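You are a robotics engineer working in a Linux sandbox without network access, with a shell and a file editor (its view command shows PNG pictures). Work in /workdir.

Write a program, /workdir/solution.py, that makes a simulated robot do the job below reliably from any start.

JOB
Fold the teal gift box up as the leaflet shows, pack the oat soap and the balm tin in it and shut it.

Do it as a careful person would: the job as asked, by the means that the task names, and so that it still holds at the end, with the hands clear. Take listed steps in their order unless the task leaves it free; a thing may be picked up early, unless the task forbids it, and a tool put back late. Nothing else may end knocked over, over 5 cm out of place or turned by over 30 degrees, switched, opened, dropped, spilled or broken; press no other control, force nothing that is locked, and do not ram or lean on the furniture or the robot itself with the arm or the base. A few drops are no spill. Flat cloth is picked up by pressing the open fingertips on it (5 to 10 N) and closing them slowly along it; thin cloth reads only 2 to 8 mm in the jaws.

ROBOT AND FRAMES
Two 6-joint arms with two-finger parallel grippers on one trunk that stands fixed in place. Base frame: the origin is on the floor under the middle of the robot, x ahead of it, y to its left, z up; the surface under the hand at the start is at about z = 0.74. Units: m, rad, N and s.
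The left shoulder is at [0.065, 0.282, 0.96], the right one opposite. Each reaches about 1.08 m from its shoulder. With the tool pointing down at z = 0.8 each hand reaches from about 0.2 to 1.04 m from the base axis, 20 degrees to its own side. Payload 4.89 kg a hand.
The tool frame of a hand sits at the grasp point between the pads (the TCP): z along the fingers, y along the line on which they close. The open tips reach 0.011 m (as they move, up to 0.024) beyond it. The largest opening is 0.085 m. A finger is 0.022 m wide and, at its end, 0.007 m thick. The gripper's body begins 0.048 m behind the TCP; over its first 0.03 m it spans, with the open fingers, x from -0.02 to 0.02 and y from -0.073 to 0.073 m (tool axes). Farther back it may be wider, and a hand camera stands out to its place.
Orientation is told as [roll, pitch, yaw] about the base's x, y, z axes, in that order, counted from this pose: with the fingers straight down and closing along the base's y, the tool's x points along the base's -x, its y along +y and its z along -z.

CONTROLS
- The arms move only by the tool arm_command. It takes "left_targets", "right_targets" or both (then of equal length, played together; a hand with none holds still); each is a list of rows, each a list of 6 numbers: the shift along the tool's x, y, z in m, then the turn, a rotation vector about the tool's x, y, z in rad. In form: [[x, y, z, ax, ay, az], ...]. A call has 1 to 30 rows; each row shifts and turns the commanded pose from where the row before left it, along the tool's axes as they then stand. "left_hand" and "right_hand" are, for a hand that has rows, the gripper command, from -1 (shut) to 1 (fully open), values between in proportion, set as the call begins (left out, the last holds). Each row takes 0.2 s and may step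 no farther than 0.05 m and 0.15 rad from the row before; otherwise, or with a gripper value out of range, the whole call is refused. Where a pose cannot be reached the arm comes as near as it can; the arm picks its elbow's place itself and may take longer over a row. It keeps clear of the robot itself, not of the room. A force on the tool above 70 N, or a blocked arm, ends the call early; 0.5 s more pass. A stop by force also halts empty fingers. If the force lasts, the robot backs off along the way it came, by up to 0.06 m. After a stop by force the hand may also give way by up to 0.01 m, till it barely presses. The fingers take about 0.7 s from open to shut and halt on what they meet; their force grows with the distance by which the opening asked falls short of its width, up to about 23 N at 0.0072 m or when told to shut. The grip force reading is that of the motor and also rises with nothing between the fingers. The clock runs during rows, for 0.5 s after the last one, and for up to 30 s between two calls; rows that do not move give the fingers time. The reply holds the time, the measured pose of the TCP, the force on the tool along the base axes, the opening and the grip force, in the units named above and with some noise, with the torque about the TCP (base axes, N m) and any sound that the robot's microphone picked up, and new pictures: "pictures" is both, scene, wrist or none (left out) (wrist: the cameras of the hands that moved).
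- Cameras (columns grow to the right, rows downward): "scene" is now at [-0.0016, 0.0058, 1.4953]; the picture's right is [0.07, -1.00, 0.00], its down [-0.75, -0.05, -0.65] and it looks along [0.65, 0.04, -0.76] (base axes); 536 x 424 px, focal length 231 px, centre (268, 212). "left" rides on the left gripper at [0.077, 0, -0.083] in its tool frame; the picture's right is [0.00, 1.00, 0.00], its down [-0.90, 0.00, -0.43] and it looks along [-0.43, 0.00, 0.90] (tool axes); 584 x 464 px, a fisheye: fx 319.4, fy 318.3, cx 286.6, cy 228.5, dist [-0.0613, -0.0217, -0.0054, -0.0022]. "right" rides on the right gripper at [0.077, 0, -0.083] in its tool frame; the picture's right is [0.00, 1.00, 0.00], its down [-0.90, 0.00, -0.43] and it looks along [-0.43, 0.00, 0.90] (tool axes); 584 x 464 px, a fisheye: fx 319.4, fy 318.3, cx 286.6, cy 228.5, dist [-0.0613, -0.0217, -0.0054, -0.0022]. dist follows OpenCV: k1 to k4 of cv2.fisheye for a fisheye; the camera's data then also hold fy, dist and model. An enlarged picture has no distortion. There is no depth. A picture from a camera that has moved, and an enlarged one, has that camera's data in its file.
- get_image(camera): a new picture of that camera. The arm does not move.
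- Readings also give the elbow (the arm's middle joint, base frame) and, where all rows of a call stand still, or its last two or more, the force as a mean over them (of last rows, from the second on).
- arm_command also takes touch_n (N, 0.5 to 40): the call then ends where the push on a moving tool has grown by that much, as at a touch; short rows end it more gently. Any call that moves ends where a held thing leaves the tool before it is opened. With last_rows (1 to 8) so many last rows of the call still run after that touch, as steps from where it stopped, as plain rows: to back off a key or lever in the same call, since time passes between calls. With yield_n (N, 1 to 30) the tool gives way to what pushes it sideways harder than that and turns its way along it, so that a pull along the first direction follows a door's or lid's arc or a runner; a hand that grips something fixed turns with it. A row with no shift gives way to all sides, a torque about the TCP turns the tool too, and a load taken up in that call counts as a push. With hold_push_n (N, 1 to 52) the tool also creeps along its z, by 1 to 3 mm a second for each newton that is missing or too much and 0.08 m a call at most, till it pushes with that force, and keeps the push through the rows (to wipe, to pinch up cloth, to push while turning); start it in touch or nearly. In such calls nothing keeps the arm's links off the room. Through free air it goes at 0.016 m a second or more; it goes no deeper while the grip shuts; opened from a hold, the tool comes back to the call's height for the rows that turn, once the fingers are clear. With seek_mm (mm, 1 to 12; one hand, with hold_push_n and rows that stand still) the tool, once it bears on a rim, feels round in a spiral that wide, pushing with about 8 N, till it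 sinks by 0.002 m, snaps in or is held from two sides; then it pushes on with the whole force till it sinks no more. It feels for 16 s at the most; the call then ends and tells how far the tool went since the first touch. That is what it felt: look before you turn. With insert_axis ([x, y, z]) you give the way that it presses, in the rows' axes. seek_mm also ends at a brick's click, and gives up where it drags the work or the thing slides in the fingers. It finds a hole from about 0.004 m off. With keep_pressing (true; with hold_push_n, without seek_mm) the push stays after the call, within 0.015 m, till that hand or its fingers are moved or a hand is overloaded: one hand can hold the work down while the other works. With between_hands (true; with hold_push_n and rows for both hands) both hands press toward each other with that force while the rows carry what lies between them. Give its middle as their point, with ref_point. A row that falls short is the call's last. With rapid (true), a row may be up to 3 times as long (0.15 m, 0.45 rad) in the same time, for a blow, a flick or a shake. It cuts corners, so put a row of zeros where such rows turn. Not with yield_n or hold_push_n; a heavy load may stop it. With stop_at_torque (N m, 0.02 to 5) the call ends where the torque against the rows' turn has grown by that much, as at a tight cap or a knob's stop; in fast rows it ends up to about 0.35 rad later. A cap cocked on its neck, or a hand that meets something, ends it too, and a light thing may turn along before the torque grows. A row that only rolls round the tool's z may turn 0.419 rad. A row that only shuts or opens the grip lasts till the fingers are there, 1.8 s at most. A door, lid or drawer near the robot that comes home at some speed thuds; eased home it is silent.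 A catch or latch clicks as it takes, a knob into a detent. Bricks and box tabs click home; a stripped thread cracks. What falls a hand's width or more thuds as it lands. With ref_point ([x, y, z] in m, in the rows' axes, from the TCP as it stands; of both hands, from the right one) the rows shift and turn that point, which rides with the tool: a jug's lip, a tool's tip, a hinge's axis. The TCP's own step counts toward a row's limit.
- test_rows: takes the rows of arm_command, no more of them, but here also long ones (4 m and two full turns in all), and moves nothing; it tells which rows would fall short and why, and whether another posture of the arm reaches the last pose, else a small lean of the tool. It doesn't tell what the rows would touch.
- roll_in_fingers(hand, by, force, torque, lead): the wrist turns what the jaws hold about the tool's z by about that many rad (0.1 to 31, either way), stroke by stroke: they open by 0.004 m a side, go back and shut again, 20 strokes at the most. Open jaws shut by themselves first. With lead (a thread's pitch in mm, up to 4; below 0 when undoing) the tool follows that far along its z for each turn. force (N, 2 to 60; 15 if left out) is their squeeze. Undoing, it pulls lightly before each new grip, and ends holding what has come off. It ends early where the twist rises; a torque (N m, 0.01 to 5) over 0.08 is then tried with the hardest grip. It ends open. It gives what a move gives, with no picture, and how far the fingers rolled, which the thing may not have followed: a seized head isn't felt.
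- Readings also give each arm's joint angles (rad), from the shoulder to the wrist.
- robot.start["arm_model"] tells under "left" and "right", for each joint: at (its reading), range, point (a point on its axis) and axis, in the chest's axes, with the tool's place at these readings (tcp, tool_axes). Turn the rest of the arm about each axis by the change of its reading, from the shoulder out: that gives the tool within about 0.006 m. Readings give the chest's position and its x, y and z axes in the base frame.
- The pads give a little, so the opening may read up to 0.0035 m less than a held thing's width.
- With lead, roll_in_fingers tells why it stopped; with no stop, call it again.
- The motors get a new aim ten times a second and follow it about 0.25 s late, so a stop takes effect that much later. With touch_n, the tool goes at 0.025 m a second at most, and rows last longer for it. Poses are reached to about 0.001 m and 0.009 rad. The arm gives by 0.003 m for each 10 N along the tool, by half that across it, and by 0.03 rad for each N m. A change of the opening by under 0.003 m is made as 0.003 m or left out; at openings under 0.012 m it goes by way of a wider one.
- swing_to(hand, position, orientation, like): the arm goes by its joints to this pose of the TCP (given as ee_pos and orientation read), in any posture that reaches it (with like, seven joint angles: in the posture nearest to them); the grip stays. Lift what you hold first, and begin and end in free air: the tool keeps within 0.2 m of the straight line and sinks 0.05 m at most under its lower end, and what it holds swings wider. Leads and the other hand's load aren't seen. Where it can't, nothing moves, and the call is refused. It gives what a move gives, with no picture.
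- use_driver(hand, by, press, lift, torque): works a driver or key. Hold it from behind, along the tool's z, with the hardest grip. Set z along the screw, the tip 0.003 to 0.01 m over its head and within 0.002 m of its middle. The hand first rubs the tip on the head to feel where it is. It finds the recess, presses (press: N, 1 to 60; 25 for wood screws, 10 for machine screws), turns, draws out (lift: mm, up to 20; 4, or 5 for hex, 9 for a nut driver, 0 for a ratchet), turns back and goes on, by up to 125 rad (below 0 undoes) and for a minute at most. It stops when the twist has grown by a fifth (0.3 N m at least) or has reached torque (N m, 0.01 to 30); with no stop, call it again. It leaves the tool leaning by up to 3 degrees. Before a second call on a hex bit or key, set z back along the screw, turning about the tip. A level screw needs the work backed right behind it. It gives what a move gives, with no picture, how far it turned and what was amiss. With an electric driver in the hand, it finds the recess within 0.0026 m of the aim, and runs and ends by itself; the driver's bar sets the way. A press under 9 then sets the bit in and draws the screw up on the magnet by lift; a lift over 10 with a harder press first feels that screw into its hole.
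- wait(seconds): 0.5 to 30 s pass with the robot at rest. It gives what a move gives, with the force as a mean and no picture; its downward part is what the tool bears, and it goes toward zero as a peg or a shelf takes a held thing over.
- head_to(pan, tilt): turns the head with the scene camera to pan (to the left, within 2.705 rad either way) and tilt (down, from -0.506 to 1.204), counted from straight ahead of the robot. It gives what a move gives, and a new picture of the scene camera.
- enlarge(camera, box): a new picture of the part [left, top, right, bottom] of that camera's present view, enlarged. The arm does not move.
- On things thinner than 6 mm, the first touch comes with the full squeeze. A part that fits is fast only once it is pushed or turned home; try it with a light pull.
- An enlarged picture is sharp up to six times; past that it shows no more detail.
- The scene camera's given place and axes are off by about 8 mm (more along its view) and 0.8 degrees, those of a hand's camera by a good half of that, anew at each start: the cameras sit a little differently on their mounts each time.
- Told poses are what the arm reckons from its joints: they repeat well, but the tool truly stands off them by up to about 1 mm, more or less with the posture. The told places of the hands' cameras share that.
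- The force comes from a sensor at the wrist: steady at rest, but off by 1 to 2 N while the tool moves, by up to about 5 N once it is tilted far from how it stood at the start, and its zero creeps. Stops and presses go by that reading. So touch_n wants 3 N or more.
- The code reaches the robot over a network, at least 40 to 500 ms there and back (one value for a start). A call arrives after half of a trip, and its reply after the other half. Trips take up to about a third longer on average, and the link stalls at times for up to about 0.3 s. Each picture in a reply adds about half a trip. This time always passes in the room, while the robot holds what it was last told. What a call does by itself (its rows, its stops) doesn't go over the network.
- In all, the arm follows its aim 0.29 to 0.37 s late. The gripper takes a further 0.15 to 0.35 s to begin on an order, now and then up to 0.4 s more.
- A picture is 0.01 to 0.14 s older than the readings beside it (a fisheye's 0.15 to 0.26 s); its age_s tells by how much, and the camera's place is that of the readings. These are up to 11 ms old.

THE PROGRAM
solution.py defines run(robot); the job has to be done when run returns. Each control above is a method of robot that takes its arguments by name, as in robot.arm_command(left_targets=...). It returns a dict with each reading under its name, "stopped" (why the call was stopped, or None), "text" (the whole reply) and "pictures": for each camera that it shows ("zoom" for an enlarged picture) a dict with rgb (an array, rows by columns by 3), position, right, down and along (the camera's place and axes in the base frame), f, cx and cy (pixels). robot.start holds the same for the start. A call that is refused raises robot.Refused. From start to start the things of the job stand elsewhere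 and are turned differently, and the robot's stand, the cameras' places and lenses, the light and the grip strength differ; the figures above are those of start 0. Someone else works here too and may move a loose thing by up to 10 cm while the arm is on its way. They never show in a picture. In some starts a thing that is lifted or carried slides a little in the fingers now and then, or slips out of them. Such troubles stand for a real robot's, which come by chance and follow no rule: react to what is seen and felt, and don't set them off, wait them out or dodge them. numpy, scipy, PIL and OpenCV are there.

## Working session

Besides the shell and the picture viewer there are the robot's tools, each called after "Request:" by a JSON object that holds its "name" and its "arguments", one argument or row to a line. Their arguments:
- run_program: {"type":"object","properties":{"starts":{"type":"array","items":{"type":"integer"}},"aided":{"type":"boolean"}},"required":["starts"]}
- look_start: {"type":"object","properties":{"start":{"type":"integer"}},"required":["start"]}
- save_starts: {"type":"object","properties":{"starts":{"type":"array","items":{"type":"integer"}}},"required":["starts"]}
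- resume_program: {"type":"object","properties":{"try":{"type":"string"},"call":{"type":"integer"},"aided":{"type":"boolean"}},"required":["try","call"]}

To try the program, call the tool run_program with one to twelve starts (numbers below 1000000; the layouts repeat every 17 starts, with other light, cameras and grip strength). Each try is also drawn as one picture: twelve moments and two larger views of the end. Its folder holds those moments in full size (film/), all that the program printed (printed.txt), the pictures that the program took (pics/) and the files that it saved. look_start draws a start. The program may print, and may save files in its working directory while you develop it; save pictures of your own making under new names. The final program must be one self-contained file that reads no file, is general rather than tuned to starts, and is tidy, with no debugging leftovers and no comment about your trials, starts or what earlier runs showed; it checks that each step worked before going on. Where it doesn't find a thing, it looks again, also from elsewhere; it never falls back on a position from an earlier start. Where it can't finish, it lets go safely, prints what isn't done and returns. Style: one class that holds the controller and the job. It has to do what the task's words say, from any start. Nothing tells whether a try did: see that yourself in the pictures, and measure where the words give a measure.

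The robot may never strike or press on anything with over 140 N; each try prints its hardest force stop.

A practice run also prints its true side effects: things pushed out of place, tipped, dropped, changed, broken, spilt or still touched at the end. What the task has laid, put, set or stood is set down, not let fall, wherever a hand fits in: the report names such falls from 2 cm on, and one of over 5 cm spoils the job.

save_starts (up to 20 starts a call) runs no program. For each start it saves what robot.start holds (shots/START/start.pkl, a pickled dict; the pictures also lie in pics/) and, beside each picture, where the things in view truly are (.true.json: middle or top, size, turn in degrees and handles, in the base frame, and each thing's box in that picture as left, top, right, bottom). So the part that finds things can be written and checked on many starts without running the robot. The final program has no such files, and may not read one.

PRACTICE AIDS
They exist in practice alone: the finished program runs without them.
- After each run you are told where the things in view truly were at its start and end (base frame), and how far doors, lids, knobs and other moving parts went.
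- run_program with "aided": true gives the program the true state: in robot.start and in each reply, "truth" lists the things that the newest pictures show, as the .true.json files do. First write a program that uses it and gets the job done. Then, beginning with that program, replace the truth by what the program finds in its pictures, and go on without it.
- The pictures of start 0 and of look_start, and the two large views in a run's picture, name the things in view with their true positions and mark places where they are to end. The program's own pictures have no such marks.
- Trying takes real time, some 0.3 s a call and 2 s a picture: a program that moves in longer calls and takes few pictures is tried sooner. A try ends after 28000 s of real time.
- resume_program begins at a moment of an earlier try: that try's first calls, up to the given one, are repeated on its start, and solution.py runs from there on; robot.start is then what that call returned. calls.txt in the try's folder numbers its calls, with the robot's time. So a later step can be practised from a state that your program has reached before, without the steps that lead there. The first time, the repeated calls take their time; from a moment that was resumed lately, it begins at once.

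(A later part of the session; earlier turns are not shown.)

```bash
cd /workdir/dev; cat lib.py; cat mk.sh
```

```text
import numpy as np, cv2
from scipy.spatial.transform import Rotation as Rot
np.set_printoptions(precision=1, suppress=True, linewidth=200)
DOWN = np.diag([-1.0, 1.0, -1.0])
def rz(d): return Rot.from_euler('z', d, degrees=True).as_matrix()
def ry(d): return Rot.from_euler('y', d, degrees=True).as_matrix()
def rx(d): return Rot.from_euler('x', d, degrees=True).as_matrix()
def V(*a): return np.array(a, float)

def f(v,n=1): return '('+','.join(f'{x:.{n}f}' for x in v)+')'
class Dev:
    """positions in mm; box frame: X right, Y toward lid, Z up from the table"""
    def __init__(s, robot):
        s.robot = robot; s.r = robot.start; s.n = 0; s.truth = {}; s.last = []
        s.note(robot.start)
        s.cmd = {h: s.meas(h) for h in ('left', 'right')}
        s.O = V(0, 0, 740); s.B = np.eye(3); s.zero = {'left': 0, 'right': 0}
    def note(s, r):
        if 'left_ee_pos' in r:
            s.r = r
            odd = {k: v for k, v in r.items() if not k.startswith(('left', 'right', 'chest', 'head', 'truth', 'text', 'pictures', 'clock', 'stopped', 'arm_model', 'hardest', 'stops so')) and 'times;' not in k}
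            if odd: print('  !', s.n, str(odd)[:160])
        if 'scene' in (r.get('pictures') or {}): s.scene = r['pictures']['scene']
        if r.get('truth'):
            s.seen = [t['name'] for t in r['truth']]
            for t in r['truth']: s.truth[t['name']] = t
        return r
    def call(s, name, **k):
        s.n += 1
        return s.note(getattr(s.robot, name)(**k))
    def meas(s, h):
        return np.array(s.r[h + '_ee_pos']) * 1000, Rot.from_euler('xyz', s.r[h + '_orientation']).as_matrix() @ DOWN
    def force(s, h): return s.B.T @ (np.array(s.r.get(h + '_mean force', s.r[h + '_contact_force'])) - s.zero[h])
    def tare(s):
        s.call('wait', seconds=0.6)
        s.zero = {h: np.array(s.r.get(h + '_mean force', s.r[h + '_contact_force'])) for h in s.cmd}
    def frame_truth(s):
        b = s.truth['teal gift box']
        s.O = V(b['centre'][0] * 1000, b['centre'][1] * 1000, 740); s.B = rz(b['yaw'])
        l, r = (f'teal gift box {k} inner wall' for k in ('left', 'right'))
        if l in s.seen and r in s.seen and abs(s.truth[l]['now']) + abs(s.truth[r]['now']) < 2:
            v = np.array(s.truth[r]['pivot']) - s.truth[l]['pivot']; s.B = rz(np.degrees(np.arctan2(v[1], v[0])))
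    def W(s, p, R): return s.O + s.B @ np.array(p, float), s.B @ R
    def loc(s, h):
        p, R = s.meas(h); return s.B.T @ (p - s.O)
    def angles(s):
        ab = lambda n: ''.join(w[0] for w in n[14:].split()).upper() if len(n[14:].split()) > 1 else n[14:]
        b = s.truth['teal gift box']
        return ' '.join(f"{ab(n)}={s.truth[n]['now']:.0f}" for n in sorted(s.seen) if 'now' in s.truth[n] and abs(s.truth[n]['now'])>2.5) + f" |{f(s.B.T @ (np.array(b['centre'])*1000 - s.O),0)} y{b['yaw']:.0f} t{b['tilt']}"
    def log(s, tag, ang=False):
        print(f"[{s.n}] {tag}: "+' '.join(f"{h[0].upper()}{f(s.loc(h),0)} F{f(s.force(h),0)} w{s.r[h+'_grip_width']*1000:.0f}" for h in s.last), (s.r.get('stopped') or '')[:46], s.angles() if ang else '')
    def go(s, left=None, right=None, step=40, turn=0.13, grip={}, **k):
        """left/right: lists of world poses (p, R)"""
        paths = {h: p for h, p in (('left', left), ('right', right)) if p is not None}
        paths = {h: ([p] if isinstance(p, tuple) else list(p)) for h, p in paths.items()}
        n = max(len(p) for p in paths.values())
        for p in paths.values(): p += [p[-1]] * (n - len(p))
        s.last = list(paths); cur = dict(s.cmd); seq = {h: [] for h in paths}
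        for i in range(n):
            m = 1
            for h in paths:
                p, R = paths[h][i]
                m = max(m, int(np.ceil(np.linalg.norm(p - cur[h][0]) / step - 1e-6)), int(np.ceil(Rot.from_matrix(cur[h][1].T @ R).magnitude() / turn - 1e-6)))
            for h in paths:
                p, R = paths[h][i]; p0, R0 = cur[h]; w = Rot.from_matrix(R0.T @ R).as_rotvec()
                seq[h] += [(p0 + (p - p0) * j / m, R0 @ Rot.from_rotvec(w * j / m).as_matrix()) for j in range(1, m + 1)]
                cur[h] = (p, R)
        N = len(next(iter(seq.values())))
        pics = k.pop('pictures', None)
        for a in range(0, N, 30):
            args = dict(k)
            for h in paths:
                rows = []; p0, R0 = s.cmd[h]
                for p, R in seq[h][a:a + 30]:
                    rows.append([*(R0.T @ (p - p0) / 1000).tolist(), *Rot.from_matrix(R0.T @ R).as_rotvec().tolist()]); p0, R0 = p, R
                args[h + '_targets'] = rows; s.cmd[h] = (p0, R0)
                if h in grip: args[h + '_hand'] = float(np.clip(grip[h] / 42.5 - 1, -1, 1))
            if pics and a + 30 >= N: args['pictures'] = pics
            r = s.call('arm_command', **args)
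            off = max(np.linalg.norm(s.meas(h)[0] - s.cmd[h][0]) for h in paths)
            if off > 14 and not r['stopped']: print('OFF', round(off), [l for l in r['text'].split('\n') if ':' not in l[:22] or 'row' in l][:3])
            if r['stopped'] or off > 14:
                for h in paths: s.cmd[h] = s.meas(h)
                break
        return r
    def zoom(s, p=(0, 30, 40), half=50):
        c = s.scene
        d = (s.O + s.B @ np.array(p, float)) / 1000 - c['position']
        u = c['cx'] + c['f'] * d @ c['right'] / (d @ c['along']); v = c['cy'] + c['f'] * d @ c['down'] / (d @ c['along'])
        return s.call('enlarge', camera='scene', box=[int(u - half), int(v - half * .79), int(u + half), int(v + half * .79)])
    def tip(s, p, R, ext=24):
        return s.W(np.array(p, float) - R[:, 2] * ext, R)
    def see(s, tag='', **k):
        s.call('get_image', camera='scene'); s.log(tag, True)
T0 = rz(90) @ DOWN
def pad(p, R, side, w=85):
    """TCP position that puts the inner tip edge of the finger on tool side (+1/-1 along y) at p"""
    return np.array(p, float) - R @ V(0, side * w / 2, ext(w))
def ext(w):
    return -32.7 + np.sqrt(57 ** 2 - (w / 2 - 5.5) ** 2)
def cs(a): return np.cos(np.radians(a)), np.sin(np.radians(a))
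import sys
class Tee:
    def __init__(s): s.f = open('log.txt', 'w')
    def write(s, t): s.f.write(t); s.f.flush()
    def flush(s): pass
def quiet(): sys.stdout = Tee()
def tool(cam, lean=0, toward=0):
    c, s = cs(toward)
    return Rot.from_rotvec(V(-s, c, 0) * np.radians(lean)).as_matrix() @ rz(cam - 180) @ DOWN
def mirror_pose(pose):
    p, R = pose; return p * V(-1, 1, 1), np.diag([-1., 1, 1]) @ R @ np.diag([1., -1, 1])
def at_tip(p, R, w=0): return np.array(p, float) - R[:, 2] * ext(w), R
def at_pad(p, R, w, out, depth=0):
    """pad face of the finger lying toward `out`, `depth` behind its tip, at p"""
    side = np.sign(R[:, 1] @ out)
    return np.array(p, float) - R @ V(0, side * w / 2, ext(w) - depth), R
def swing(hinge, out, r, a, lift=0):
    c, s = cs(a); return np.array(hinge, float) + out * (r * c + lift * s) + V(0, 0, r * s - lift * c)

X, Y, Z = np.eye(3)
def hand(s): return 'right' if s > 0 else 'left'
class Job(Dev):
    """poses are written for the right hand; s=-1 mirrors them for the left"""
    def mv(d, s, poses, w=None, **k):
        poses = [poses] if isinstance(poses, tuple) else poses
        h = hand(s)
        return d.go(**{h: [d.W(*(p if s > 0 else mirror_pose(p))) for p in poses]}, grip={} if w is None else {h: w}, **k)
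    def here(d, s):
        p, R = d.cmd[hand(s)]; pose = d.B.T @ (p - d.O), d.B.T @ R
        return pose if s > 0 else mirror_pose(pose)
    def F(d, s): return d.force(hand(s)) * V(s, 1, 1)
    def up(d, s, dz, **k):
        p, R = d.here(s); return d.mv(s, (p + Z * dz, R), **k)
    def back(d, s, dist, **k):
        p, R = d.here(s); return d.mv(s, (p - R[:, 2] * dist, R), **k)
    def hold(d, s, x, y, R, high=110, depth=8):
        drop = 11 * abs(R[2, 0]) * .5 + 7 * abs(R[2, 1])
        d.mv(s, [at_tip((x, y, high), R)], w=0)
        d.mv(s, [at_tip((x, y, 12 + drop), R)], step=30)
        d.mv(s, [at_tip((x, y, 3 + drop - depth), R)], step=4)
    def pry(d, s, edge, n, hinge, out, cam, force, amax, da, high=60, w=60, lean=6, follow=0, grow=0):
        """edge: point on the edge, n: its normal"""
        edge = V(*edge, 0); n = V(*n, 0); hinge = V(*hinge, 1.5); ax = np.cross(V(*out, 0), Z)
        R = tool(cam, lean, np.degrees(np.arctan2(n[1], n[0]))); P = lambda g, z: at_pad(edge + n * g + Z * z, R, w, n)
        d.mv(s, P(9, high), w=w)
        d.mv(s, [P(9, 10), P(9, 4), P(9, 2)]); d.tare(); z = 2
        while z > -4 and d.F(s)[2] < 2.5:
            z -= 1; d.mv(s, [P(9, z)] * 3)
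        z += d.F(s)[2] / 4.5 + .3
        d.mv(s, [P(7, z)] * 3); F0 = d.F(s) @ n; g = 1; F = 0
        while F < 1.5 and g > -8:
            g -= 2; d.mv(s, [P(g, z)] * 3); F = d.F(s) @ n - F0
        g -= max(0, force - F) / 1.4
        p0 = edge + n * g + Z * z
        Q = lambda a: Rot.from_rotvec(ax * np.radians(a)).as_matrix()
        arc = [at_pad(hinge + Q(a) @ (p0 - n * grow * a / amax - hinge), Q(a * follow) @ R, w, n) for a in np.arange(0, amax + .1, da)]
        d.mv(s, arc[:1] + arc, step=49, turn=.149); d.look(f'pried z={z:.1f} g={g:.1f} F={F:.1f}')
        p, Rl = arc[-1]
        d.mv(s, [(p + n * 14, Rl), P(14, p[2])]); d.look('rel')
    def look(d, tag=''):
        d.zoom(); d.log(tag, True)
    def dwell(d, t=10): d.call('wait', seconds=t)
def fw_path(w=45):
    H = V(65, -54, 1.5)
    P = lambda p, l: at_pad(p, tool(0, l, -90), w, -Y)
    return [P((65, -128, 25), 30), P((65, -124, 4.5), 30), P((65, -111, 4.5), 30)] + [P(swing(H, -Y, r, a, 1.5), l) for a, r, l in ((15, 55, 30), (30, 52, 30), (45, 50, 30), (60, 48, 30), (75, 47, 30), (90, 46, 30), (105, 46, 30), (120, 46, 30), (130, 46, 30), (142, 46, 30), (151, 46, 30))]
def bw_path(angs, w=45, x=97):
    H = V(x, 54, 1.5)
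    return [at_pad(swing(H, Y, 145, a, 1.5), ry(15) @ tool(0, l, 90), w, Y) for a, l in angs]

def do_fw(d):
    d.hold(-1, 0, 28, tool(0, 20, 30), depth=10)
    d.pry(1, (25, -115.5), (0, -1), (25, -54), (0, -1), 0, 8, 36, 9)
    d.mv(1, fw_path(), w=45, step=20); d.dwell(); d.look('fw')
    d.mv(1, fw_path()[-2:4:-1]); d.up(1, 70); d.look('fw rel')
    d.up(-1, 100); d.frame_truth()
def do_bw(d):
    d.hold(-1, 20, -12, tool(-90, 10, 0), depth=10)
    d.mv(1, at_tip((120, 0, 150), tool(0)))
    n = V(.327, .945)
    d.pry(1, (100, 208.8), n, (100, 54), (0, 1), -19, 5, 36, 6)
    p = bw_path([(3, 20)])[0]
    d.mv(1, [(p[0] + Y * 25 + Z * 30, p[1]), (p[0] + Y * 25, p[1]), p] + bw_path([(a, 20) for a in range(10, 81, 10)]), w=45, step=25); d.dwell(5); d.look('bw80')
    d.mv(1, bw_path([(a, 20) for a in range(70, 29, -10)])); d.look('bw rel')
    d.up(-1, 110); d.frame_truth(); d.hold(-1, 185, 0, tool(-90, 15, 0))
    path = bw_path([(40, 20), (50, 20), (60, 20), (70, 20), (80, 20), (90, 18), (100, 15), (110, 10), (120, 5), (130, 0), (140, 0), (149, 0)])
    d.mv(1, path, step=25); d.dwell(); d.look('bw136')
    d.mv(1, path[-2:2:-1]); p, R = d.here(1); d.mv(1, (p + X * 90 + Z * 30, R)); d.look('bw rel')
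def ear_path(k, emax=156):   # k=-1 front, +1 back
    out = []
    for e in (-22, 0, 25, 50, 75, 100, 120, 137, emax):
        c, n = cs(e); r = 35
        if k > 0:
            toward = np.interp(e, [0, 75, 150], [10, -25, -60]); R = tool(toward - np.interp(e, [0, 150], [0, 30]), np.interp(e, [0, 75, 150], [45, 35, 20]), toward)
        else:
            R = tool(-90, 12, -20)
        nrm = V(n, k * c, 0); z = 19
        off = 1.5 + 11 * abs(nrm @ R[:, 0]) * .8 + 13 * abs(nrm @ R[:, 1])
        out.append(at_tip(V(90 + r * c, k * (54 + 2 - r * n), z) + nrm * off, R))
    return out
def side_path():
    H0 = V(93.3, -3, 1.5); H1 = V(90, -3, 64.5); T = lambda l: tool(-90, l, 0)
    def upper(p, l, w):
        R = T(l); return at_pad(V(*p) + R[:, 1] * np.sign(R[0, 1]) * 7, R, w, -X)
    A = [upper((240, -3, 25), 35, 0), upper((236, -3, 9.5), 35, 0), upper((216, -3, 9.5), 35, 0)]
    A += [upper(swing(H0, X, r, a, 1.5), l, 0) for a, r, l in ((12, 118, 38), (25, 114, 42), (40, 110, 46), (55, 108, 50), (65, 108, 50))]
    B = [upper(swing(H0, X, r, a, 1.5), 50, 50) for a, r in ((65, 108), (78, 96), (90, 86))]
    B += [upper((74, -3, 86), 48, 50), upper((56, -3, 86), 44, 50)]
    B += [at_pad((95.3, -3, z), T(l), 50, X) for z, l in ((48, 38), (47, 30), (46, 20), (43, 12), (38, 5), (32, 2))]
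    return A, B
HOLD = tool(-50, 8, -30)
def do_ears(d, s):
    for k in (1, -1):
        path = ear_path(k); p, R = path[0]
        d.mv(s, [(p + X * 90 + Z * 90, R), (p + X * 45 + Z * 20, R) if k > 0 else (p + Z * 60, R)], w=0)
        d.mv(s, path, step=20); d.dwell(8); d.look(f'ear{k}')
        d.mv(s, path[-2:2:-1]); d.back(s, 70); d.look('rel')
TS = lambda l: tool(-90, l, 0)
def upper(x, z, l, w=0):
    R = TS(l); return at_pad(V(x, -3, z) + R[:, 1] * np.sign(R[0, 1]) * 7, R, w, -X)
def polar(r, a, l, w=0):
    p = swing((93.3, 0, 1.5), X, r, a, 1.5); return upper(p[0], p[2], l, w)
def side_raise(d, s):
    d.mv(s, [upper(242, 65, 35)] * 3, w=0)
    d.mv(s, [upper(240, 25, 35), upper(236, 10, 35), upper(212, 10, 35)] + [polar(r, a, l) for a, r, l in ((15, 116, 38), (30, 114, 42), (45, 113, 45), (60, 113, 45), (75, 113, 45), (90, 113, 45), (103, 113, 45))], step=20); d.dwell(4); d.look('A')
    d.mv(s, [polar(113, a, 50) for a in (85, 65, 45)] + [polar(100, 25, 55)]); d.look('rel')
def side_crease(d, s):
    d.mv(s, [polar(52, a, l) for a, l in ((30, 55), (45, 55), (60, 50), (75, 40), (89, 30))], step=15); d.look('OW')
    d.mv(s, [upper(94.5, 66, 30), upper(93, 78, 25), upper(86, 79, 15), upper(79, 75, 0)], step=8); d.look('knee')
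    for z in (71, 67, 63, 60):
        d.mv(s, [upper(79, z, 0)] * 2); d.look(f'z{z}')
    d.dwell(5)
    d.mv(s, [upper(80, 76, 0), upper(100, 90, 10), upper(140, 90, 30), upper(190, 70, 50)]); d.look('rel')
def side_roll(d, s):
    low = lambda x, z, l, w=50: at_pad((x, -3, z), TS(l), w, X)
    d.mv(s, [low(200, 35, 55)] * 3, w=50)
    d.mv(s, [low(150, 32, 55), low(125, 42, 52), low(108, 48, 48), low(95.3, 50, 44)], step=15); d.look('B0')
    d.mv(s, [low(95.3, z, l) for z, l in ((48, 38), (47, 30), (46, 20))], step=15); d.look('B1')
    d.mv(s, [low(95.3, z, l) for z, l in ((43, 12), (38, 5), (32, 2))], step=15); d.look('B2')
    for w in (36, 22, 0):
        d.mv(s, [at_pad((95.3, -3, 30), tool(-90), max(w, 10), X)] * 4, w=w); d.look(f'w{w}')
    d.mv(s, [d.here(s)] * 4, w=40); d.look('open')
    d.up(s, 80); d.look('up')

def do_side(d, s):
    d.pry(s, (208, -47.7), (0, -1), (93.3, 0), (1, 0), 0, 4, 36, 7.2, high=100, w=70, follow=.6, grow=2)
    d.mv(s, [at_tip((230, -60, 100), TS(10))]); d.mv(s, [upper(242, 65, 35)] * 3, w=0)
    d.mv(s, [upper(240, 25, 35), upper(236, 10, 35), upper(212, 10, 35)] + [polar(r, a, l) for a, r, l in ((15, 116, 38), (30, 114, 42), (45, 113, 46), (60, 112, 50))], step=20); d.look('A')
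    d.mv(s, [polar(112, 60, 50, 50)] * 3 + [polar(110, a, 50, 50) for a in (75, 90)], w=50, step=15); d.look('B0')
    arm = lambda t: swing((91.8, 0, 64.5), X, 45, 90 + t, 1.5)
    d.mv(s, [upper(*arm(t)[::2], 50, 50) for t in (15, 30)], step=15); d.look('B1')
    low = lambda x, z, l, w=50: at_pad((x, -3, z), TS(l), w, X)
    d.mv(s, [low(95.3, z, l) for z, l in ((56, 46), (54, 38), (51, 30))], step=15); d.look('B2')
    d.mv(s, [low(95.3, z, l) for z, l in ((48, 20), (43, 12))], step=15); d.look('B3')
    d.mv(s, [low(95.3, z, l) for z, l in ((38, 5), (32, 2))], step=15); d.look('B4')
    for w in (36, 22, 0):
        d.mv(s, [at_pad((95.3, -3, 30), tool(-90), max(w, 10), X)] * 4, w=w); d.look(f'w{w}')
    d.mv(s, [d.here(s)] * 4, w=40)
    d.up(s, 80); d.look('up')
#!/bin/bash
cat /workdir/dev/lib.py /workdir/dev/job.py /workdir/dev/$1 > /workdir/solution.py
```

```bash
cd /workdir/dev; cat job.py
```

```text
def find_edge(d):
    pts = []
    for h, y in (('left', 200), ('right', -200)):
        R = DOWN; P = lambda x, z: at_tip((x, y, 740 + z), R)
        d.go(**{h: [P(380, 120), P(380, 30)]}, grip={h: 0})
        d.go(**{h: P(380, -10)}, touch_n=4); d.log('down')
        d.go(**{h: P(700, -10)}, touch_n=4); d.log('edge')
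        p = d.meas(h)[0]; pts.append(p[:2] + (11, 0))
        d.go(**{h: [P(p[0] - 10, -10), P(p[0] - 10, 120)]})
    print('edge', pts); return pts
def drag(d, O, yaw, press=3.5):
    piv = V(0, 50, 0); B1 = rz(yaw); c0 = d.O + d.B @ piv; c1 = V(*O, 740) + B1 @ piv
    th = np.degrees(Rot.from_matrix(B1 @ d.B.T).as_rotvec()[2])
    def P(s, t, z):
        Q = rz(th * (t - .5)); return at_tip(c0 + (c1 - c0) * t + Q @ V(0, -85 * s, z), Q @ DOWN)
    both = lambda l: dict(left=[P(-1, *a) for a in l], right=[P(1, *a) for a in l])
    d.go(**both([(0, 80)]), grip={'left': 0, 'right': 0}); d.go(**both([(0, 10)])); d.go(**both([(0, 3 - press)]), step=5); d.log('pressed')
    n = int(max(np.linalg.norm(c1 - c0) / 15, abs(th) / 5)) + 1
    d.go(**both([(t, 3 - press) for t in np.arange(1, n + 1) / n])); d.log('dragged')
    d.go(**both([(1, 8), (1, 100)])); d.O, d.B = V(*O, 740), B1; d.see('drag'); d.frame_truth()
def do_bw1(d):
    R = tool(-90, 10, 0)
    d.mv(-1, [at_tip((35, -103, 60), R), at_tip((35, -103, 10), R)], w=0)
    d.mv(1, [at_tip((150, 200, 100), tool(0))], w=45)
    p = bw_path([(1.5, 20)])[0]
    d.mv(1, [(p[0] + Y * 35 + Z * 30, p[1]), (p[0] + Y * 35, p[1])])
    d.mv(-1, at_tip((35, -103, -9), R), step=5); d.look('tipped')
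    d.mv(1, p); d.mv(-1, [at_tip((35, -103, 10), R)], step=5); d.up(-1, 30); d.look('let')
    d.hold(-1, 20, -8, tool(-90, 10, 0), high=40, depth=9)
    d.mv(1, bw_path([(a, 20) for a in range(10, 81, 10)]), step=25); d.dwell(5); d.look('bw80')
    d.mv(1, bw_path([(a, 20) for a in range(70, 19, -10)])); p, R = d.here(1); d.mv(1, [(p + X * 70, R), (p + X * 70 + Z * 100, R)]); d.look('bw rel')
    d.up(-1, 40); d.frame_truth()

FLAP_HOLD = tool(0, 10, 0)
def hold_flap(d):
    P = lambda z: at_tip((185, 0, z), FLAP_HOLD, 60)
    d.mv(-1, [P(110)], w=60); d.mv(-1, [P(14)], step=30); d.mv(-1, [P(-4)], step=4)
def do_bw2(d, peak=174):
    hold_flap(d)
    path = bw_path([(25, 20), (40, 20), (50, 20), (60, 20), (70, 20), (80, 20), (90, 18), (100, 15), (110, 10), (120, 5), (130, 0), (140, 0), (150, 0), (162, 0), (peak, 0)])
    p, R = path[0]; d.mv(1, [(p + X * 70 + Z * 100, R), (p + X * 70, R)], w=45)
    d.mv(1, path, step=25); d.look('bw2'); d.dwell()
    d.mv(1, path[-2:4:-1]); p, R = d.here(1); d.mv(1, (p + X * 90 + Z * 30, R)); d.look('bw rel')
    d.up(-1, 130); d.frame_truth()
def fw_pose(x, a, r, l): return at_pad(swing((x, -54, 1.5), -Y, r, a, 1.5), tool(0, l, -90), 14, Y)
FW_HOLD = tool(-90, 17, -60)
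def do_fw1(d):
    d.hold(-1, 40, 0, FW_HOLD, high=130, depth=9)
    P = lambda p, l: at_pad(p, tool(0, l, -90), 14, Y)
    d.mv(1, [P((170, -100, 150), 20), P((100, -135, 120), 40), P((65, -135, -18), 40)], w=0)
    path = [P((65, -102, -18), 40)] + [fw_pose(65, *a) for a in ((0, 48, 40), (20, 48, 40), (40, 48, 38), (60, 47, 35), (80, 46, 30), (102, 46, 30))]
    d.mv(1, path, step=20); d.dwell(3); d.look('fw1')
    d.mv(1, path[-2:2:-1]); d.up(-1, 100); d.look('fw rel'); d.frame_truth()
def do_fw2(d, peak=165):
    hold_flap(d)
    path = [fw_pose(0, *a) for a in ((35, 48, 38), (60, 47, 35), (80, 46, 30), (100, 46, 30), (120, 46, 30), (140, 46, 30), (156, 46, 30), (peak, 46, 30))]
    d.mv(1, path, step=20); d.look('fw2'); d.dwell()
    d.mv(1, path[-2:0:-1]); d.up(1, 90); d.look('fw rel')
    d.up(-1, 110); d.frame_truth()
GRIP = tool(0, 15, 0)
def grip_pose(z=0, x=45): return at_tip((x, -54, 6.5 + z), GRIP, 3)
def grip_fw(d, s):
    d.mv(s, [grip_pose(85)], w=45); d.mv(s, [grip_pose(0)], step=20); d.mv(s, [grip_pose(0)] * 5, w=0)
def press_fw(d, s): d.mv(s, [grip_pose(-5)], step=3)
def free_fw(d, s):
    d.mv(s, [grip_pose(0)]); d.mv(s, [grip_pose(0)] * 4, w=30); d.mv(s, [grip_pose(90), grip_pose(120, 170)])
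def carry(d, s, dy):
    d.mv(s, [grip_pose(6)], step=5); d.O = d.O + d.B @ Y * dy; d.mv(s, [grip_pose(6), grip_pose(0)], step=10)
def tilt_up(d, s):
    """the hand opposite to side s tips the box so that the flap of side s stands off the table"""
    p, R = grip_pose(0, wall=86); c = V(93, 0, 0); Q = ry(6)
    d.mv(-s, [(c + Q @ (p - c) + Z * 3, Q @ R)], step=4)
def side_roll(d, s):
    d.mv(s, [upper(250, 110, 40), upper(250, 12, 40)], w=0); tilt_up(d, s); d.look('tilt')
    d.mv(s, [upper(210, 12, 40)], step=15); d.mv(-s, [grip_pose(0, wall=88), grip_pose(-6, wall=88)], step=3); d.look('under')
    d.mv(s, [polar(r, a, l) for a, r, l in ((15, 116, 40), (30, 114, 42), (45, 113, 46), (60, 112, 50))], step=25); d.look('A')
    d.mv(s, [polar(112, 60, 50, 50)] * 3 + [polar(110, a, 50, 50) for a in (75, 90)], w=50, step=15); d.look('B0')
    arm = lambda t: swing((91.8, 0, 64.5), X, 45, 90 + t, 1.5)
    d.mv(s, [upper(*arm(t)[::2], 50, 50) for t in (15, 30)], step=15); d.look('B1')
    low = lambda x, z, l, w=50: at_pad((x, -3, z), TS(l), w, X)
    d.mv(s, [low(95.3, z, l) for z, l in ((56, 46), (54, 38), (51, 30))], step=15); d.look('B2')
    d.mv(s, [low(95.3, z, l) for z, l in ((48, 20), (43, 12))], step=15); d.look('B3')
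    d.mv(s, [low(95.3, z, l) for z, l in ((38, 5), (32, 2))], step=15); d.look('B4')
    for w in (36, 22, 0):
        d.mv(s, [at_pad((95.3, -3, 30), tool(-90), max(w, 10), X)] * 4, w=w); d.look(f'w{w}')
    d.mv(s, [d.here(s)] * 4, w=40)
    d.up(s, 80); d.look('up')
def do_ears(d, s):
    for k in (1, -1):
        path = ear_path(k, 144 if k > 0 else 140); p, R = path[0]
        d.mv(s, [(p + X * 90 + Z * 90, R), (p + X * 45 + Z * 20, R) if k > 0 else (p + Z * 60, R)], w=0)
        d.mv(s, path, step=20); d.look(f'ear{k}'); d.dwell(10)
        d.mv(s, path[-2:2:-1]); d.back(s, 70); d.look('rel')
TIP = np.array([(a * x, b * y, z) for x, y, z in ((11, 7, 0), (7.5, 13, -7)) for a in (1, -1) for b in (1, -1)], float)
def touch(p, R, n, low=None):
    """shut fingertip resting on the plane through p with normal n, its foremost corner at p; low: height of its lowest corner"""
    C = TIP @ R.T; w = np.exp(-(C @ n - (C @ n).min()) / 1.5); c = w @ C / w.sum()
    q = np.array(p, float) - c; q += n * (-(q - p) @ n - (C @ n).min())
    if low is not None: q[2] = low - C[:, 2].min()
    return at_tip(q, R)
def ear_path(k, emax=146, wall=84):
    out = []; c0, s0 = cs(wall)
    for e in (-25, 0, 20, 40, 60, 80, 100, 116, 132, emax):
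        c, n = cs(e); r = 38
        if k > 0:
            toward = np.interp(e, [0, 90, 145], [40, -30, -75]); R = tool(toward, np.interp(e, [30, 90, 145], [46, 34, 26]), toward)
            z = np.interp(e, [0, 100, 146], [9, 11, 8])
        else: R = tool(-20, 8, 0); z = 33
        nrm = V(n, k * c, 0)
        out.append(touch(V(90 + r * c, k * (54 + z * c0 - r * n), z) + nrm * 1.5, R, nrm, z))
    return out
def do_ears(d, s):
    for k in (1, -1):
        path = ear_path(k); p, R = path[0]
        d.mv(s, [(p + X * 90 + Z * 90, R), (p + X * 45 + Z * 20, R) if k > 0 else (p + Z * 60, R)], w=0)
        d.mv(s, path[:4], step=20); d.look('40'); d.mv(s, path[4:7], step=20); d.look('100'); d.mv(s, path[7:], step=20); d.look(f'ear{k}'); d.dwell(10)
        d.mv(s, path[-2:3:-1]); d.back(s, 70); d.look('rel')
def grip_pose(z=0, x=45, wall=90):
    Q = rx(90 - wall); return at_tip(V(x, -54, 1.5 + z) + Q @ V(0, 0, 4), Q @ GRIP, 3)
def grip_fw(d, s, wall=85):
    d.mv(s, [grip_pose(85)], w=45); d.mv(s, [grip_pose(0, wall=wall)], step=20); d.mv(s, [grip_pose(0, wall=wall)] * 5, w=0)
def press_fw(d, s, wall=85): d.mv(s, [grip_pose(-6, wall=wall)], step=3)
def carry(d, s, dy):
    d.mv(s, [grip_pose(6, wall=85)], step=5); d.O = d.O + d.B @ Y * dy; d.mv(s, [grip_pose(6, wall=85), grip_pose(0, wall=85)], step=10)
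def bw3_path(peak=157):
    out = []
    for a in (62, 74, 86, 100, 115, 130, 142, peak):
        c, n = cs(a); lean = np.interp(a, [75, 150], [58, 12]); R = tool(np.interp(a, [70, 150], [62, 0]), lean, 62)
        out.append(touch(swing((10, 54, 1.5), Y, 50, a, 1.5), R, V(0, n, -c)))
    return out
def do_bw3(d, peak=157):
    hold_flap(d); path = bw3_path(peak); p, R = path[0]
    d.mv(1, [(p + V(170, 50, 120), R), (p + V(60, 50, 50), R)], w=0)
    d.mv(1, path, step=20); d.look('bw3'); d.dwell(); d.look('dwelt')
    d.mv(1, path[-2::-1]); d.mv(1, [(p + V(60, 50, 50), R), (p + V(200, 50, 120), R)]); d.look('bw rel')
    d.up(-1, 130); d.frame_truth()
def nudge(d, s):
    R = tool(0, 20, 30)
    d.mv(s, [at_tip((200, 20, 130), R), at_tip((200, 110, 120), R), at_tip((75, 105, 90), R)], w=0)
    d.mv(s, at_tip((75, 70, 90), R), step=6); d.look('nudge')
    d.mv(s, at_tip((75, 100, 90), R), step=5); d.mv(s, [at_tip((210, 110, 120), R)]); d.look('rel')
def side_roll(d, s):
    d.mv(s, [upper(250, 110, 40), upper(250, 12, 40)], w=0); tilt_up(d, s)
    d.mv(s, [upper(210, 12, 40)], step=15); d.mv(-s, [grip_pose(0, wall=88), grip_pose(-6, wall=88)], step=3); d.look('under')
    d.mv(s, [polar(r, a, l) for a, r, l in ((15, 116, 40), (30, 114, 42), (45, 113, 46), (60, 112, 50))], step=25)
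    d.mv(s, [polar(112, 60, 50, 50)] * 3 + [polar(110, a, 50, 50) for a in (75, 90)], w=50, step=15)
    arm = lambda t: swing((91.8, 0, 64.5), X, 45, 90 + t, 1.5)
    d.mv(s, [upper(*arm(t)[::2], 50, 50) for t in (15, 30)], step=15); d.look('B1')
    low = lambda x, z, l, w=50: at_pad((x, -3, z), TS(l), w, X)
    d.mv(s, [low(95.3, z, l) for z, l in ((56, 46), (54, 38), (51, 30))], step=15); d.look('B2')
    d.mv(s, [low(95.3, z, l) for z, l in ((48, 20), (43, 12), (38, 5), (32, 2))], step=15); d.look('B4')
    for w in (36, 22, 0):
        d.mv(s, [at_pad((95.3, -3, 30), tool(-90), max(w, 10), X)] * 4, w=w); d.look(f'w{w}')
    for z in (26, 22):
        d.mv(s, [at_pad((95.3, -3, z), tool(-90), 10, X)] * 2); d.look(f'z{z}')
    d.mv(s, [d.here(s)] * 4, w=40)
    d.up(s, 80); d.look('up')
def side_roll(d, s):
    d.mv(s, [upper(250, 110, 40), upper(250, 12, 40)], w=0); tilt_up(d, s)
    d.mv(s, [upper(210, 12, 40)], step=15); d.mv(-s, [grip_pose(0, wall=88), grip_pose(-6, wall=88)], step=3); d.look('under')
    d.mv(s, [polar(r, a, l) for a, r, l in ((15, 116, 40), (30, 114, 42), (45, 113, 46), (60, 112, 50))], step=25)
    d.mv(s, [polar(112, 60, 50, 50)] * 3 + [polar(110, a, 50, 50) for a in (75, 90)], w=50, step=15)
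    arm = lambda t: swing((91.8, 0, 64.5), X, 45, 90 + t, 1.5)
    low = lambda z, l, w=50: at_pad((95.3, -3, z), TS(l), w, X)
    d.mv(s, [upper(*arm(t)[::2], 50, 50) for t in (15, 30)] + [low(z, l) for z, l in ((56, 46), (54, 38), (51, 30), (48, 20), (43, 12), (38, 5), (32, 2))], step=15); d.look('B4')
    P = lambda l, w, z=9: at_pad((95.3, -3, z + 38), TS(l), w, X, depth=38)
    d.mv(s, [P(0, 44, 30)] * 2 + [P(-4, 42, 22), P(-8, 42, 10)], w=42, step=8); d.look('low')
    d.mv(s, [P(-8, 36), P(-8, 32), P(-8, 30)], w=30)
    d.mv(s, [P(-8, 24), P(-8, 15), P(-8, 15), P(-4, 12), P(0, 10), P(0, 10, 5), P(0, 10, 3)], w=0); d.look('squeezed')
    d.mv(s, [d.here(s)] * 4, w=30); d.up(s, 80); d.look('up')
def seat(d, s):
    d.mv(s, [at_tip((90, -3, 80), tool(-90))] * 3, w=0); d.mv(s, at_tip((90, -3, 62), tool(-90)), step=4); d.look('seat')
    d.mv(s, [at_tip((90, -3, 80), tool(-90)), at_tip((170, -3, 130), tool(-90))]); d.look('seated')
def do_ears(d, s):
    for k in (1, -1):
        path = ear_path(k); p, R = path[0]
        d.mv(s, [(p + X * 90 + Z * 90, R), (p + X * 45 + Z * 20, R) if k > 0 else (p + Z * 60, R)], w=0)
        d.mv(s, path, step=20); d.dwell(10)
        d.mv(s, path[-2:3:-1]); d.back(s, 70); d.look('ear')
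def free_fw(d, s, wall=88):
    d.mv(s, [grip_pose(0, wall=wall)]); d.mv(s, [grip_pose(0, wall=wall)] * 4, w=30); d.mv(s, [grip_pose(90), grip_pose(120, 170)])
def item_local(d, name, s):
    t = d.truth[name]; p = d.B.T @ (np.array(t['centre']) * 1000 - d.O)
    a = t['yaw'] - np.degrees(np.arctan2(d.B[1, 0], d.B[0, 0]))
    return p[0] * s, p[1], a * s
def place_pose(x, y, z, w, side=0): return at_tip((x, y, z + w / 2 * abs(cs(side)[1])), ry(side) @ tool(-90, 15, -90), w)
def pack(d, s, name, w, x0, l0, x1, l1, y=8):
    x, yy, a = item_local(d, name, s); cam = a % 180 - 180 if 'soap' in name else -90
    R = tool(cam, 15, cam); P = lambda z: at_tip((x, yy, z), R, w)
    d.mv(s, [P(120)], w=80); d.mv(s, [P(40), P(7)], step=25); d.mv(s, [P(7)] * 5, w=w - 6); d.tare(); d.log('gripped')
    d.mv(s, [P(30), P(110)], step=25); d.tare(); d.log('lifted')
    d.mv(s, [place_pose(x0 + 130, y - 50, 110, w), place_pose(x0, y - 20, 110, w), place_pose(x0, y, 60, w, l0), place_pose(x0, y, 20, w, l0)], step=25)
    d.mv(s, [place_pose(x0, y, 9.5, w, l0)], step=5); d.look('down')
    d.mv(s, [d.here(s)] * 3, w=w + 6)
    d.mv(s, [place_pose(x1 + 2, y, 9.5, w + 6, l1)], step=6, turn=.08); d.look('pushed')
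    p, R = place_pose(x1 + 3, y, 9.5, w + 6, l1)
    d.mv(s, [(p - R[:, 2] * 40, R), place_pose(x0, y - 30, 110, w), place_pose(200, -50, 130, w)], step=25); d.look('packed')
    print(name, f(item_local(d, name, 1)))
def wing_path(emax=152):
    out = []
    for e in (-25, 0, 20, 40, 60, 80, 100, 116, 132, emax):
        c, n = cs(e); r = 41; z = 104
        toward = np.interp(e, [0, 90, 145], [40, -30, -75]); R = tool(toward, np.interp(e, [30, 90, 145], [46, 34, 26]), toward)
        nrm = V(n, c, 0); y = np.interp(e, [-25, 0, 20, 90, 150], [54, 53, 48, 53, 57])
        out.append(touch(V(82 + r * c, y - r * n, z) + nrm * 1.5, R, nrm, z))
    return out
def do_wing(d, s, emax=152):
    path = wing_path(emax); p, R = path[0]
    d.mv(s, [(p + V(90, -60, 50), R), (p + X * 70 + Z * 20, R)], w=0)
    d.mv(s, path[:4], step=20); d.look('40'); d.mv(s, path[4:7], step=20); d.look('100'); d.mv(s, path[7:], step=20); d.look('wing'); d.dwell(10)
    d.mv(s, path[-2:3:-1]); d.back(s, 70); d.look('rel')
def wall_hold(z=0): return touch((89, -12, 67 + z), tool(0, 35, 0), Z)
def hinge_at(lid): c, n = cs(lid); return V(0, 54 - 104.5 * n, 64.5 + 104.5 * c)
def flap_pinch(x, lid, b, r=12, w=8):
    R = rx(lid + b) @ tool(0); return at_tip(hinge_at(lid) + X * x - R[:, 2] * r, R, w)
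def corner(x, lid, b, r=30, rl=30):
    """open jaws over the corner between lid and flap: returns pose and width"""
    H = hinge_at(lid) + X * x; Ql, Qf = rx(lid), rx(lid + b)
    a = H + Ql @ V(0, 1.5, -rl); c = H + Qf @ V(0, 1.5, r); u = a - c; w = np.linalg.norm(u)
    return at_tip((a + c) / 2, rx(np.degrees(np.arctan2(u[2], u[1]))) @ tool(0), w), w
def wall_hold(z=0): return at_pad((91, -36, 66.5 + z), tool(-90, 38, 0), 30, -X)
def on_flap(x, lid, b, r, w, lean):
    """front finger of the open hand on the outer face of the tuck flap"""
    Q = rx(lid + b); R = rx(lean) @ tool(0); n = Q @ Y
    p = hinge_at(lid) + X * x + Q @ V(0, 1.5, r); fwd = rx(lean) @ -Y
    return at_pad(p - fwd * 7 * (fwd @ n < 0), R, w, -Y)
def on_lid(x, lid, l, w, lean, dz=0):
    R = rx(lean) @ tool(0); n = rx(lid) @ Y; back = rx(lean) @ Y
    return at_pad(hinge_at(lid) + X * x + rx(lid) @ V(0, 1.5, -l) + Z * dz - back * 7 * (back @ n < 0), R, w, Y)
B_PATH = ((0, 15, 50, -5), (0, 40, 47, -5), (2, 60, 43, -5), (4, 80, 40, -5), (10, 92, 38, -5), (22, 98, 38, -5), (35, 105, 38, -2))
def do_flap(d):
    d.mv(-1, [wall_hold(60), wall_hold(10)], w=30); d.mv(-1, wall_hold(-4), step=4)
    p, R = flap_pinch(0, 1, 0)
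    d.mv(1, [(p + V(150, -30, 80), R), (p + Z * 70, R)], w=40); d.mv(1, (p, R), step=20); d.mv(1, [(p, R)] * 4, w=8); d.look('pinch')
    d.mv(1, [flap_pinch(0, 1, b) for b in range(10, 61, 10)]); d.look('bent')
    d.mv(1, [flap_pinch(0, 1, b) for b in (50, 40, 33)]); d.mv(1, [d.here(1)] * 3, w=30); d.back(1, 60); d.look('rel')
    d.mv(-1, [wall_hold(30), wall_hold(90)]); p, R = d.here(-1); d.mv(-1, (p + X * 90, R))
    path = [on_flap(0, l, b, r, 56, lean) for l, b, r, lean in B_PATH]; p, R = path[0]
    d.mv(1, [(p + V(0, -20, 40), R), (p + V(0, 15, 30), R), (p + V(0, 8, 0), R)], w=56)
    d.mv(1, path[:4], step=12); d.look('80'); d.mv(1, path[4:], step=12); d.look('35/105')
    d.mv(1, [on_flap(0, 38, 107, 38, 48, 2)] * 3, w=48); d.look('w48')
    d.mv(1, [on_flap(0, 43, 112, 38, 45, 9), on_flap(0, 48, 118, 38, 42, 17), on_flap(0, 52, 118, 38, 42, 21)], w=42); d.look('w42')
    d.mv(1, [on_flap(0, l, 118, 38, 42, l - 31) for l in (56, 60, 65)]); d.look('entered')
    d.mv(1, [on_lid(0, l, 38, 42, lean) for l, lean in ((66, 20), (68, 8), (71, -3), (76, -10))]); d.look('76')
    d.mv(1, [on_lid(0, l, 38, 42, -10) for l in (83, 90)] + [on_lid(0, 90, 38, 42, -10, -3)], step=6); d.look('down')
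    d.up(1, 60, step=15); d.look('off'); d.dwell(5); d.look('later')
B_PATH = ((0, 40, 48, -5), (0, 60, 44, -5), (0, 80, 40, -5), (4, 94, 38, -5), (18, 100, 38, -5), (35, 105, 38, -2))
def crease_flap(d, top=96):
    d.mv(-1, [wall_hold(60), wall_hold(10)], w=30); d.mv(-1, wall_hold(-4), step=4)
    p, R = flap_pinch(0, 1, 0, w=3)
    d.mv(1, [(p + V(150, -30, 80), R), (p + Z * 70, R)], w=40); d.mv(1, (p, R), step=20); d.mv(1, [(p, R)] * 5, w=0); d.look('pinch')
    P = lambda a: flap_pinch(0, 1 - 6 * a / top, a - 1 + 6 * a / top, w=3)
    d.mv(1, [P(a) for a in np.linspace(0, top, 14)[1:]]); d.look('bent'); d.dwell(6)
    d.mv(1, [flap_pinch(0, 0, b, w=3) for b in (88, 78, 70, 63)]); d.mv(1, [d.here(1)] * 3, w=30); d.back(1, 60); d.look('rel')
    d.mv(-1, [wall_hold(30), wall_hold(90)]); p, R = d.here(-1); d.mv(-1, (p + X * 90, R))
def shut_lid(d):
    path = [on_flap(0, l, b, r, 56, lean) for l, b, r, lean in B_PATH]; p, R = path[0]
    d.mv(1, [(p + V(0, -20, 40), R), (p + V(0, 5, 20), R)], w=56)
    d.mv(1, path[:3], step=12); d.look('80'); d.mv(1, path[3:], step=12); d.look('35/105')
    d.mv(1, [on_flap(0, 38, 107, 38, 48, 2)] * 3, w=48); d.look('w48')
    d.mv(1, [on_flap(0, 43, 112, 38, 45, 9), on_flap(0, 48, 118, 38, 42, 17), on_flap(0, 52, 118, 38, 42, 21)], w=42); d.look('w42')
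    d.mv(1, [on_flap(0, l, 118, 38, 42, l - 31) for l in (56, 60, 65)]); d.look('entered')
    d.mv(1, [on_lid(0, l, 38, 42, lean) for l, lean in ((66, 20), (68, 8), (71, -3), (76, -10))]); d.look('76')
    d.mv(1, [on_lid(0, l, 38, 42, -10) for l in (83, 90)] + [on_lid(0, 90, 38, 42, -10, -3)], step=6); d.look('down')
    d.up(1, 60, step=15); d.look('off'); d.dwell(5); d.look('later')
def over_corner(x, lid, b, lean, w=44):
    n, e, m = rx(lid) @ Y, rx(lid + b) @ Z, rx(lid + b) @ Y; u = rx(lean) @ Y
    r = (1.5 - n @ (1.5 * m + w * u)) / (n @ e)
    return at_pad(hinge_at(lid) + X * x + 1.5 * m + r * e, rx(lean) @ tool(0), w, -Y)
def backstop(gap=0): return touch((45, 55.5 + gap, 38), tool(-80, 58, 10), Y)
C_PATH = ((0, 100, -5), (10, 104, -5), (20, 107, -3), (30, 110, 2), (40, 114, 10), (50, 118, 19), (58, 118, 27), (65, 118, 34))
def shut_lid(d, x=-25):
    p, R = backstop(25); d.mv(-1, [(p + V(110, -20, 70), R), (p + V(90, 0, 20), R), (p, R)], w=0); d.mv(-1, backstop(0), step=8); d.look('stop')
    path = [on_flap(x, 0, b, r, 44, -5) for b, r in ((50, 46), (70, 42), (85, 41))] + [over_corner(x, *a) for a in C_PATH]; p, R = path[0]
    d.mv(1, [(p + V(0, -20, 40), R), (p + V(0, 0, 15), R)], w=44)
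    d.mv(1, path[:4], step=12); d.look('0/100'); d.mv(1, path[4:7], step=12); d.look('30/110'); d.mv(1, path[7:9], step=12); d.look('50/118')
    d.mv(1, path[9:], step=12); d.look('entered')
    d.mv(1, [on_lid(x, l, 40, 44, lean) for l, lean in ((66, 20), (68, 8), (71, -3), (76, -10))]); d.look('76')
    d.mv(1, [on_lid(x, l, 40, 44, -10) for l in (83, 90)] + [on_lid(x, 90, 40, 44, -10, -3)], step=6); d.look('down')
    d.mv(-1, [backstop(25)]); d.back(-1, 100)
    d.up(1, 70, step=15); d.look('off'); d.dwell(10); d.look('later')
```

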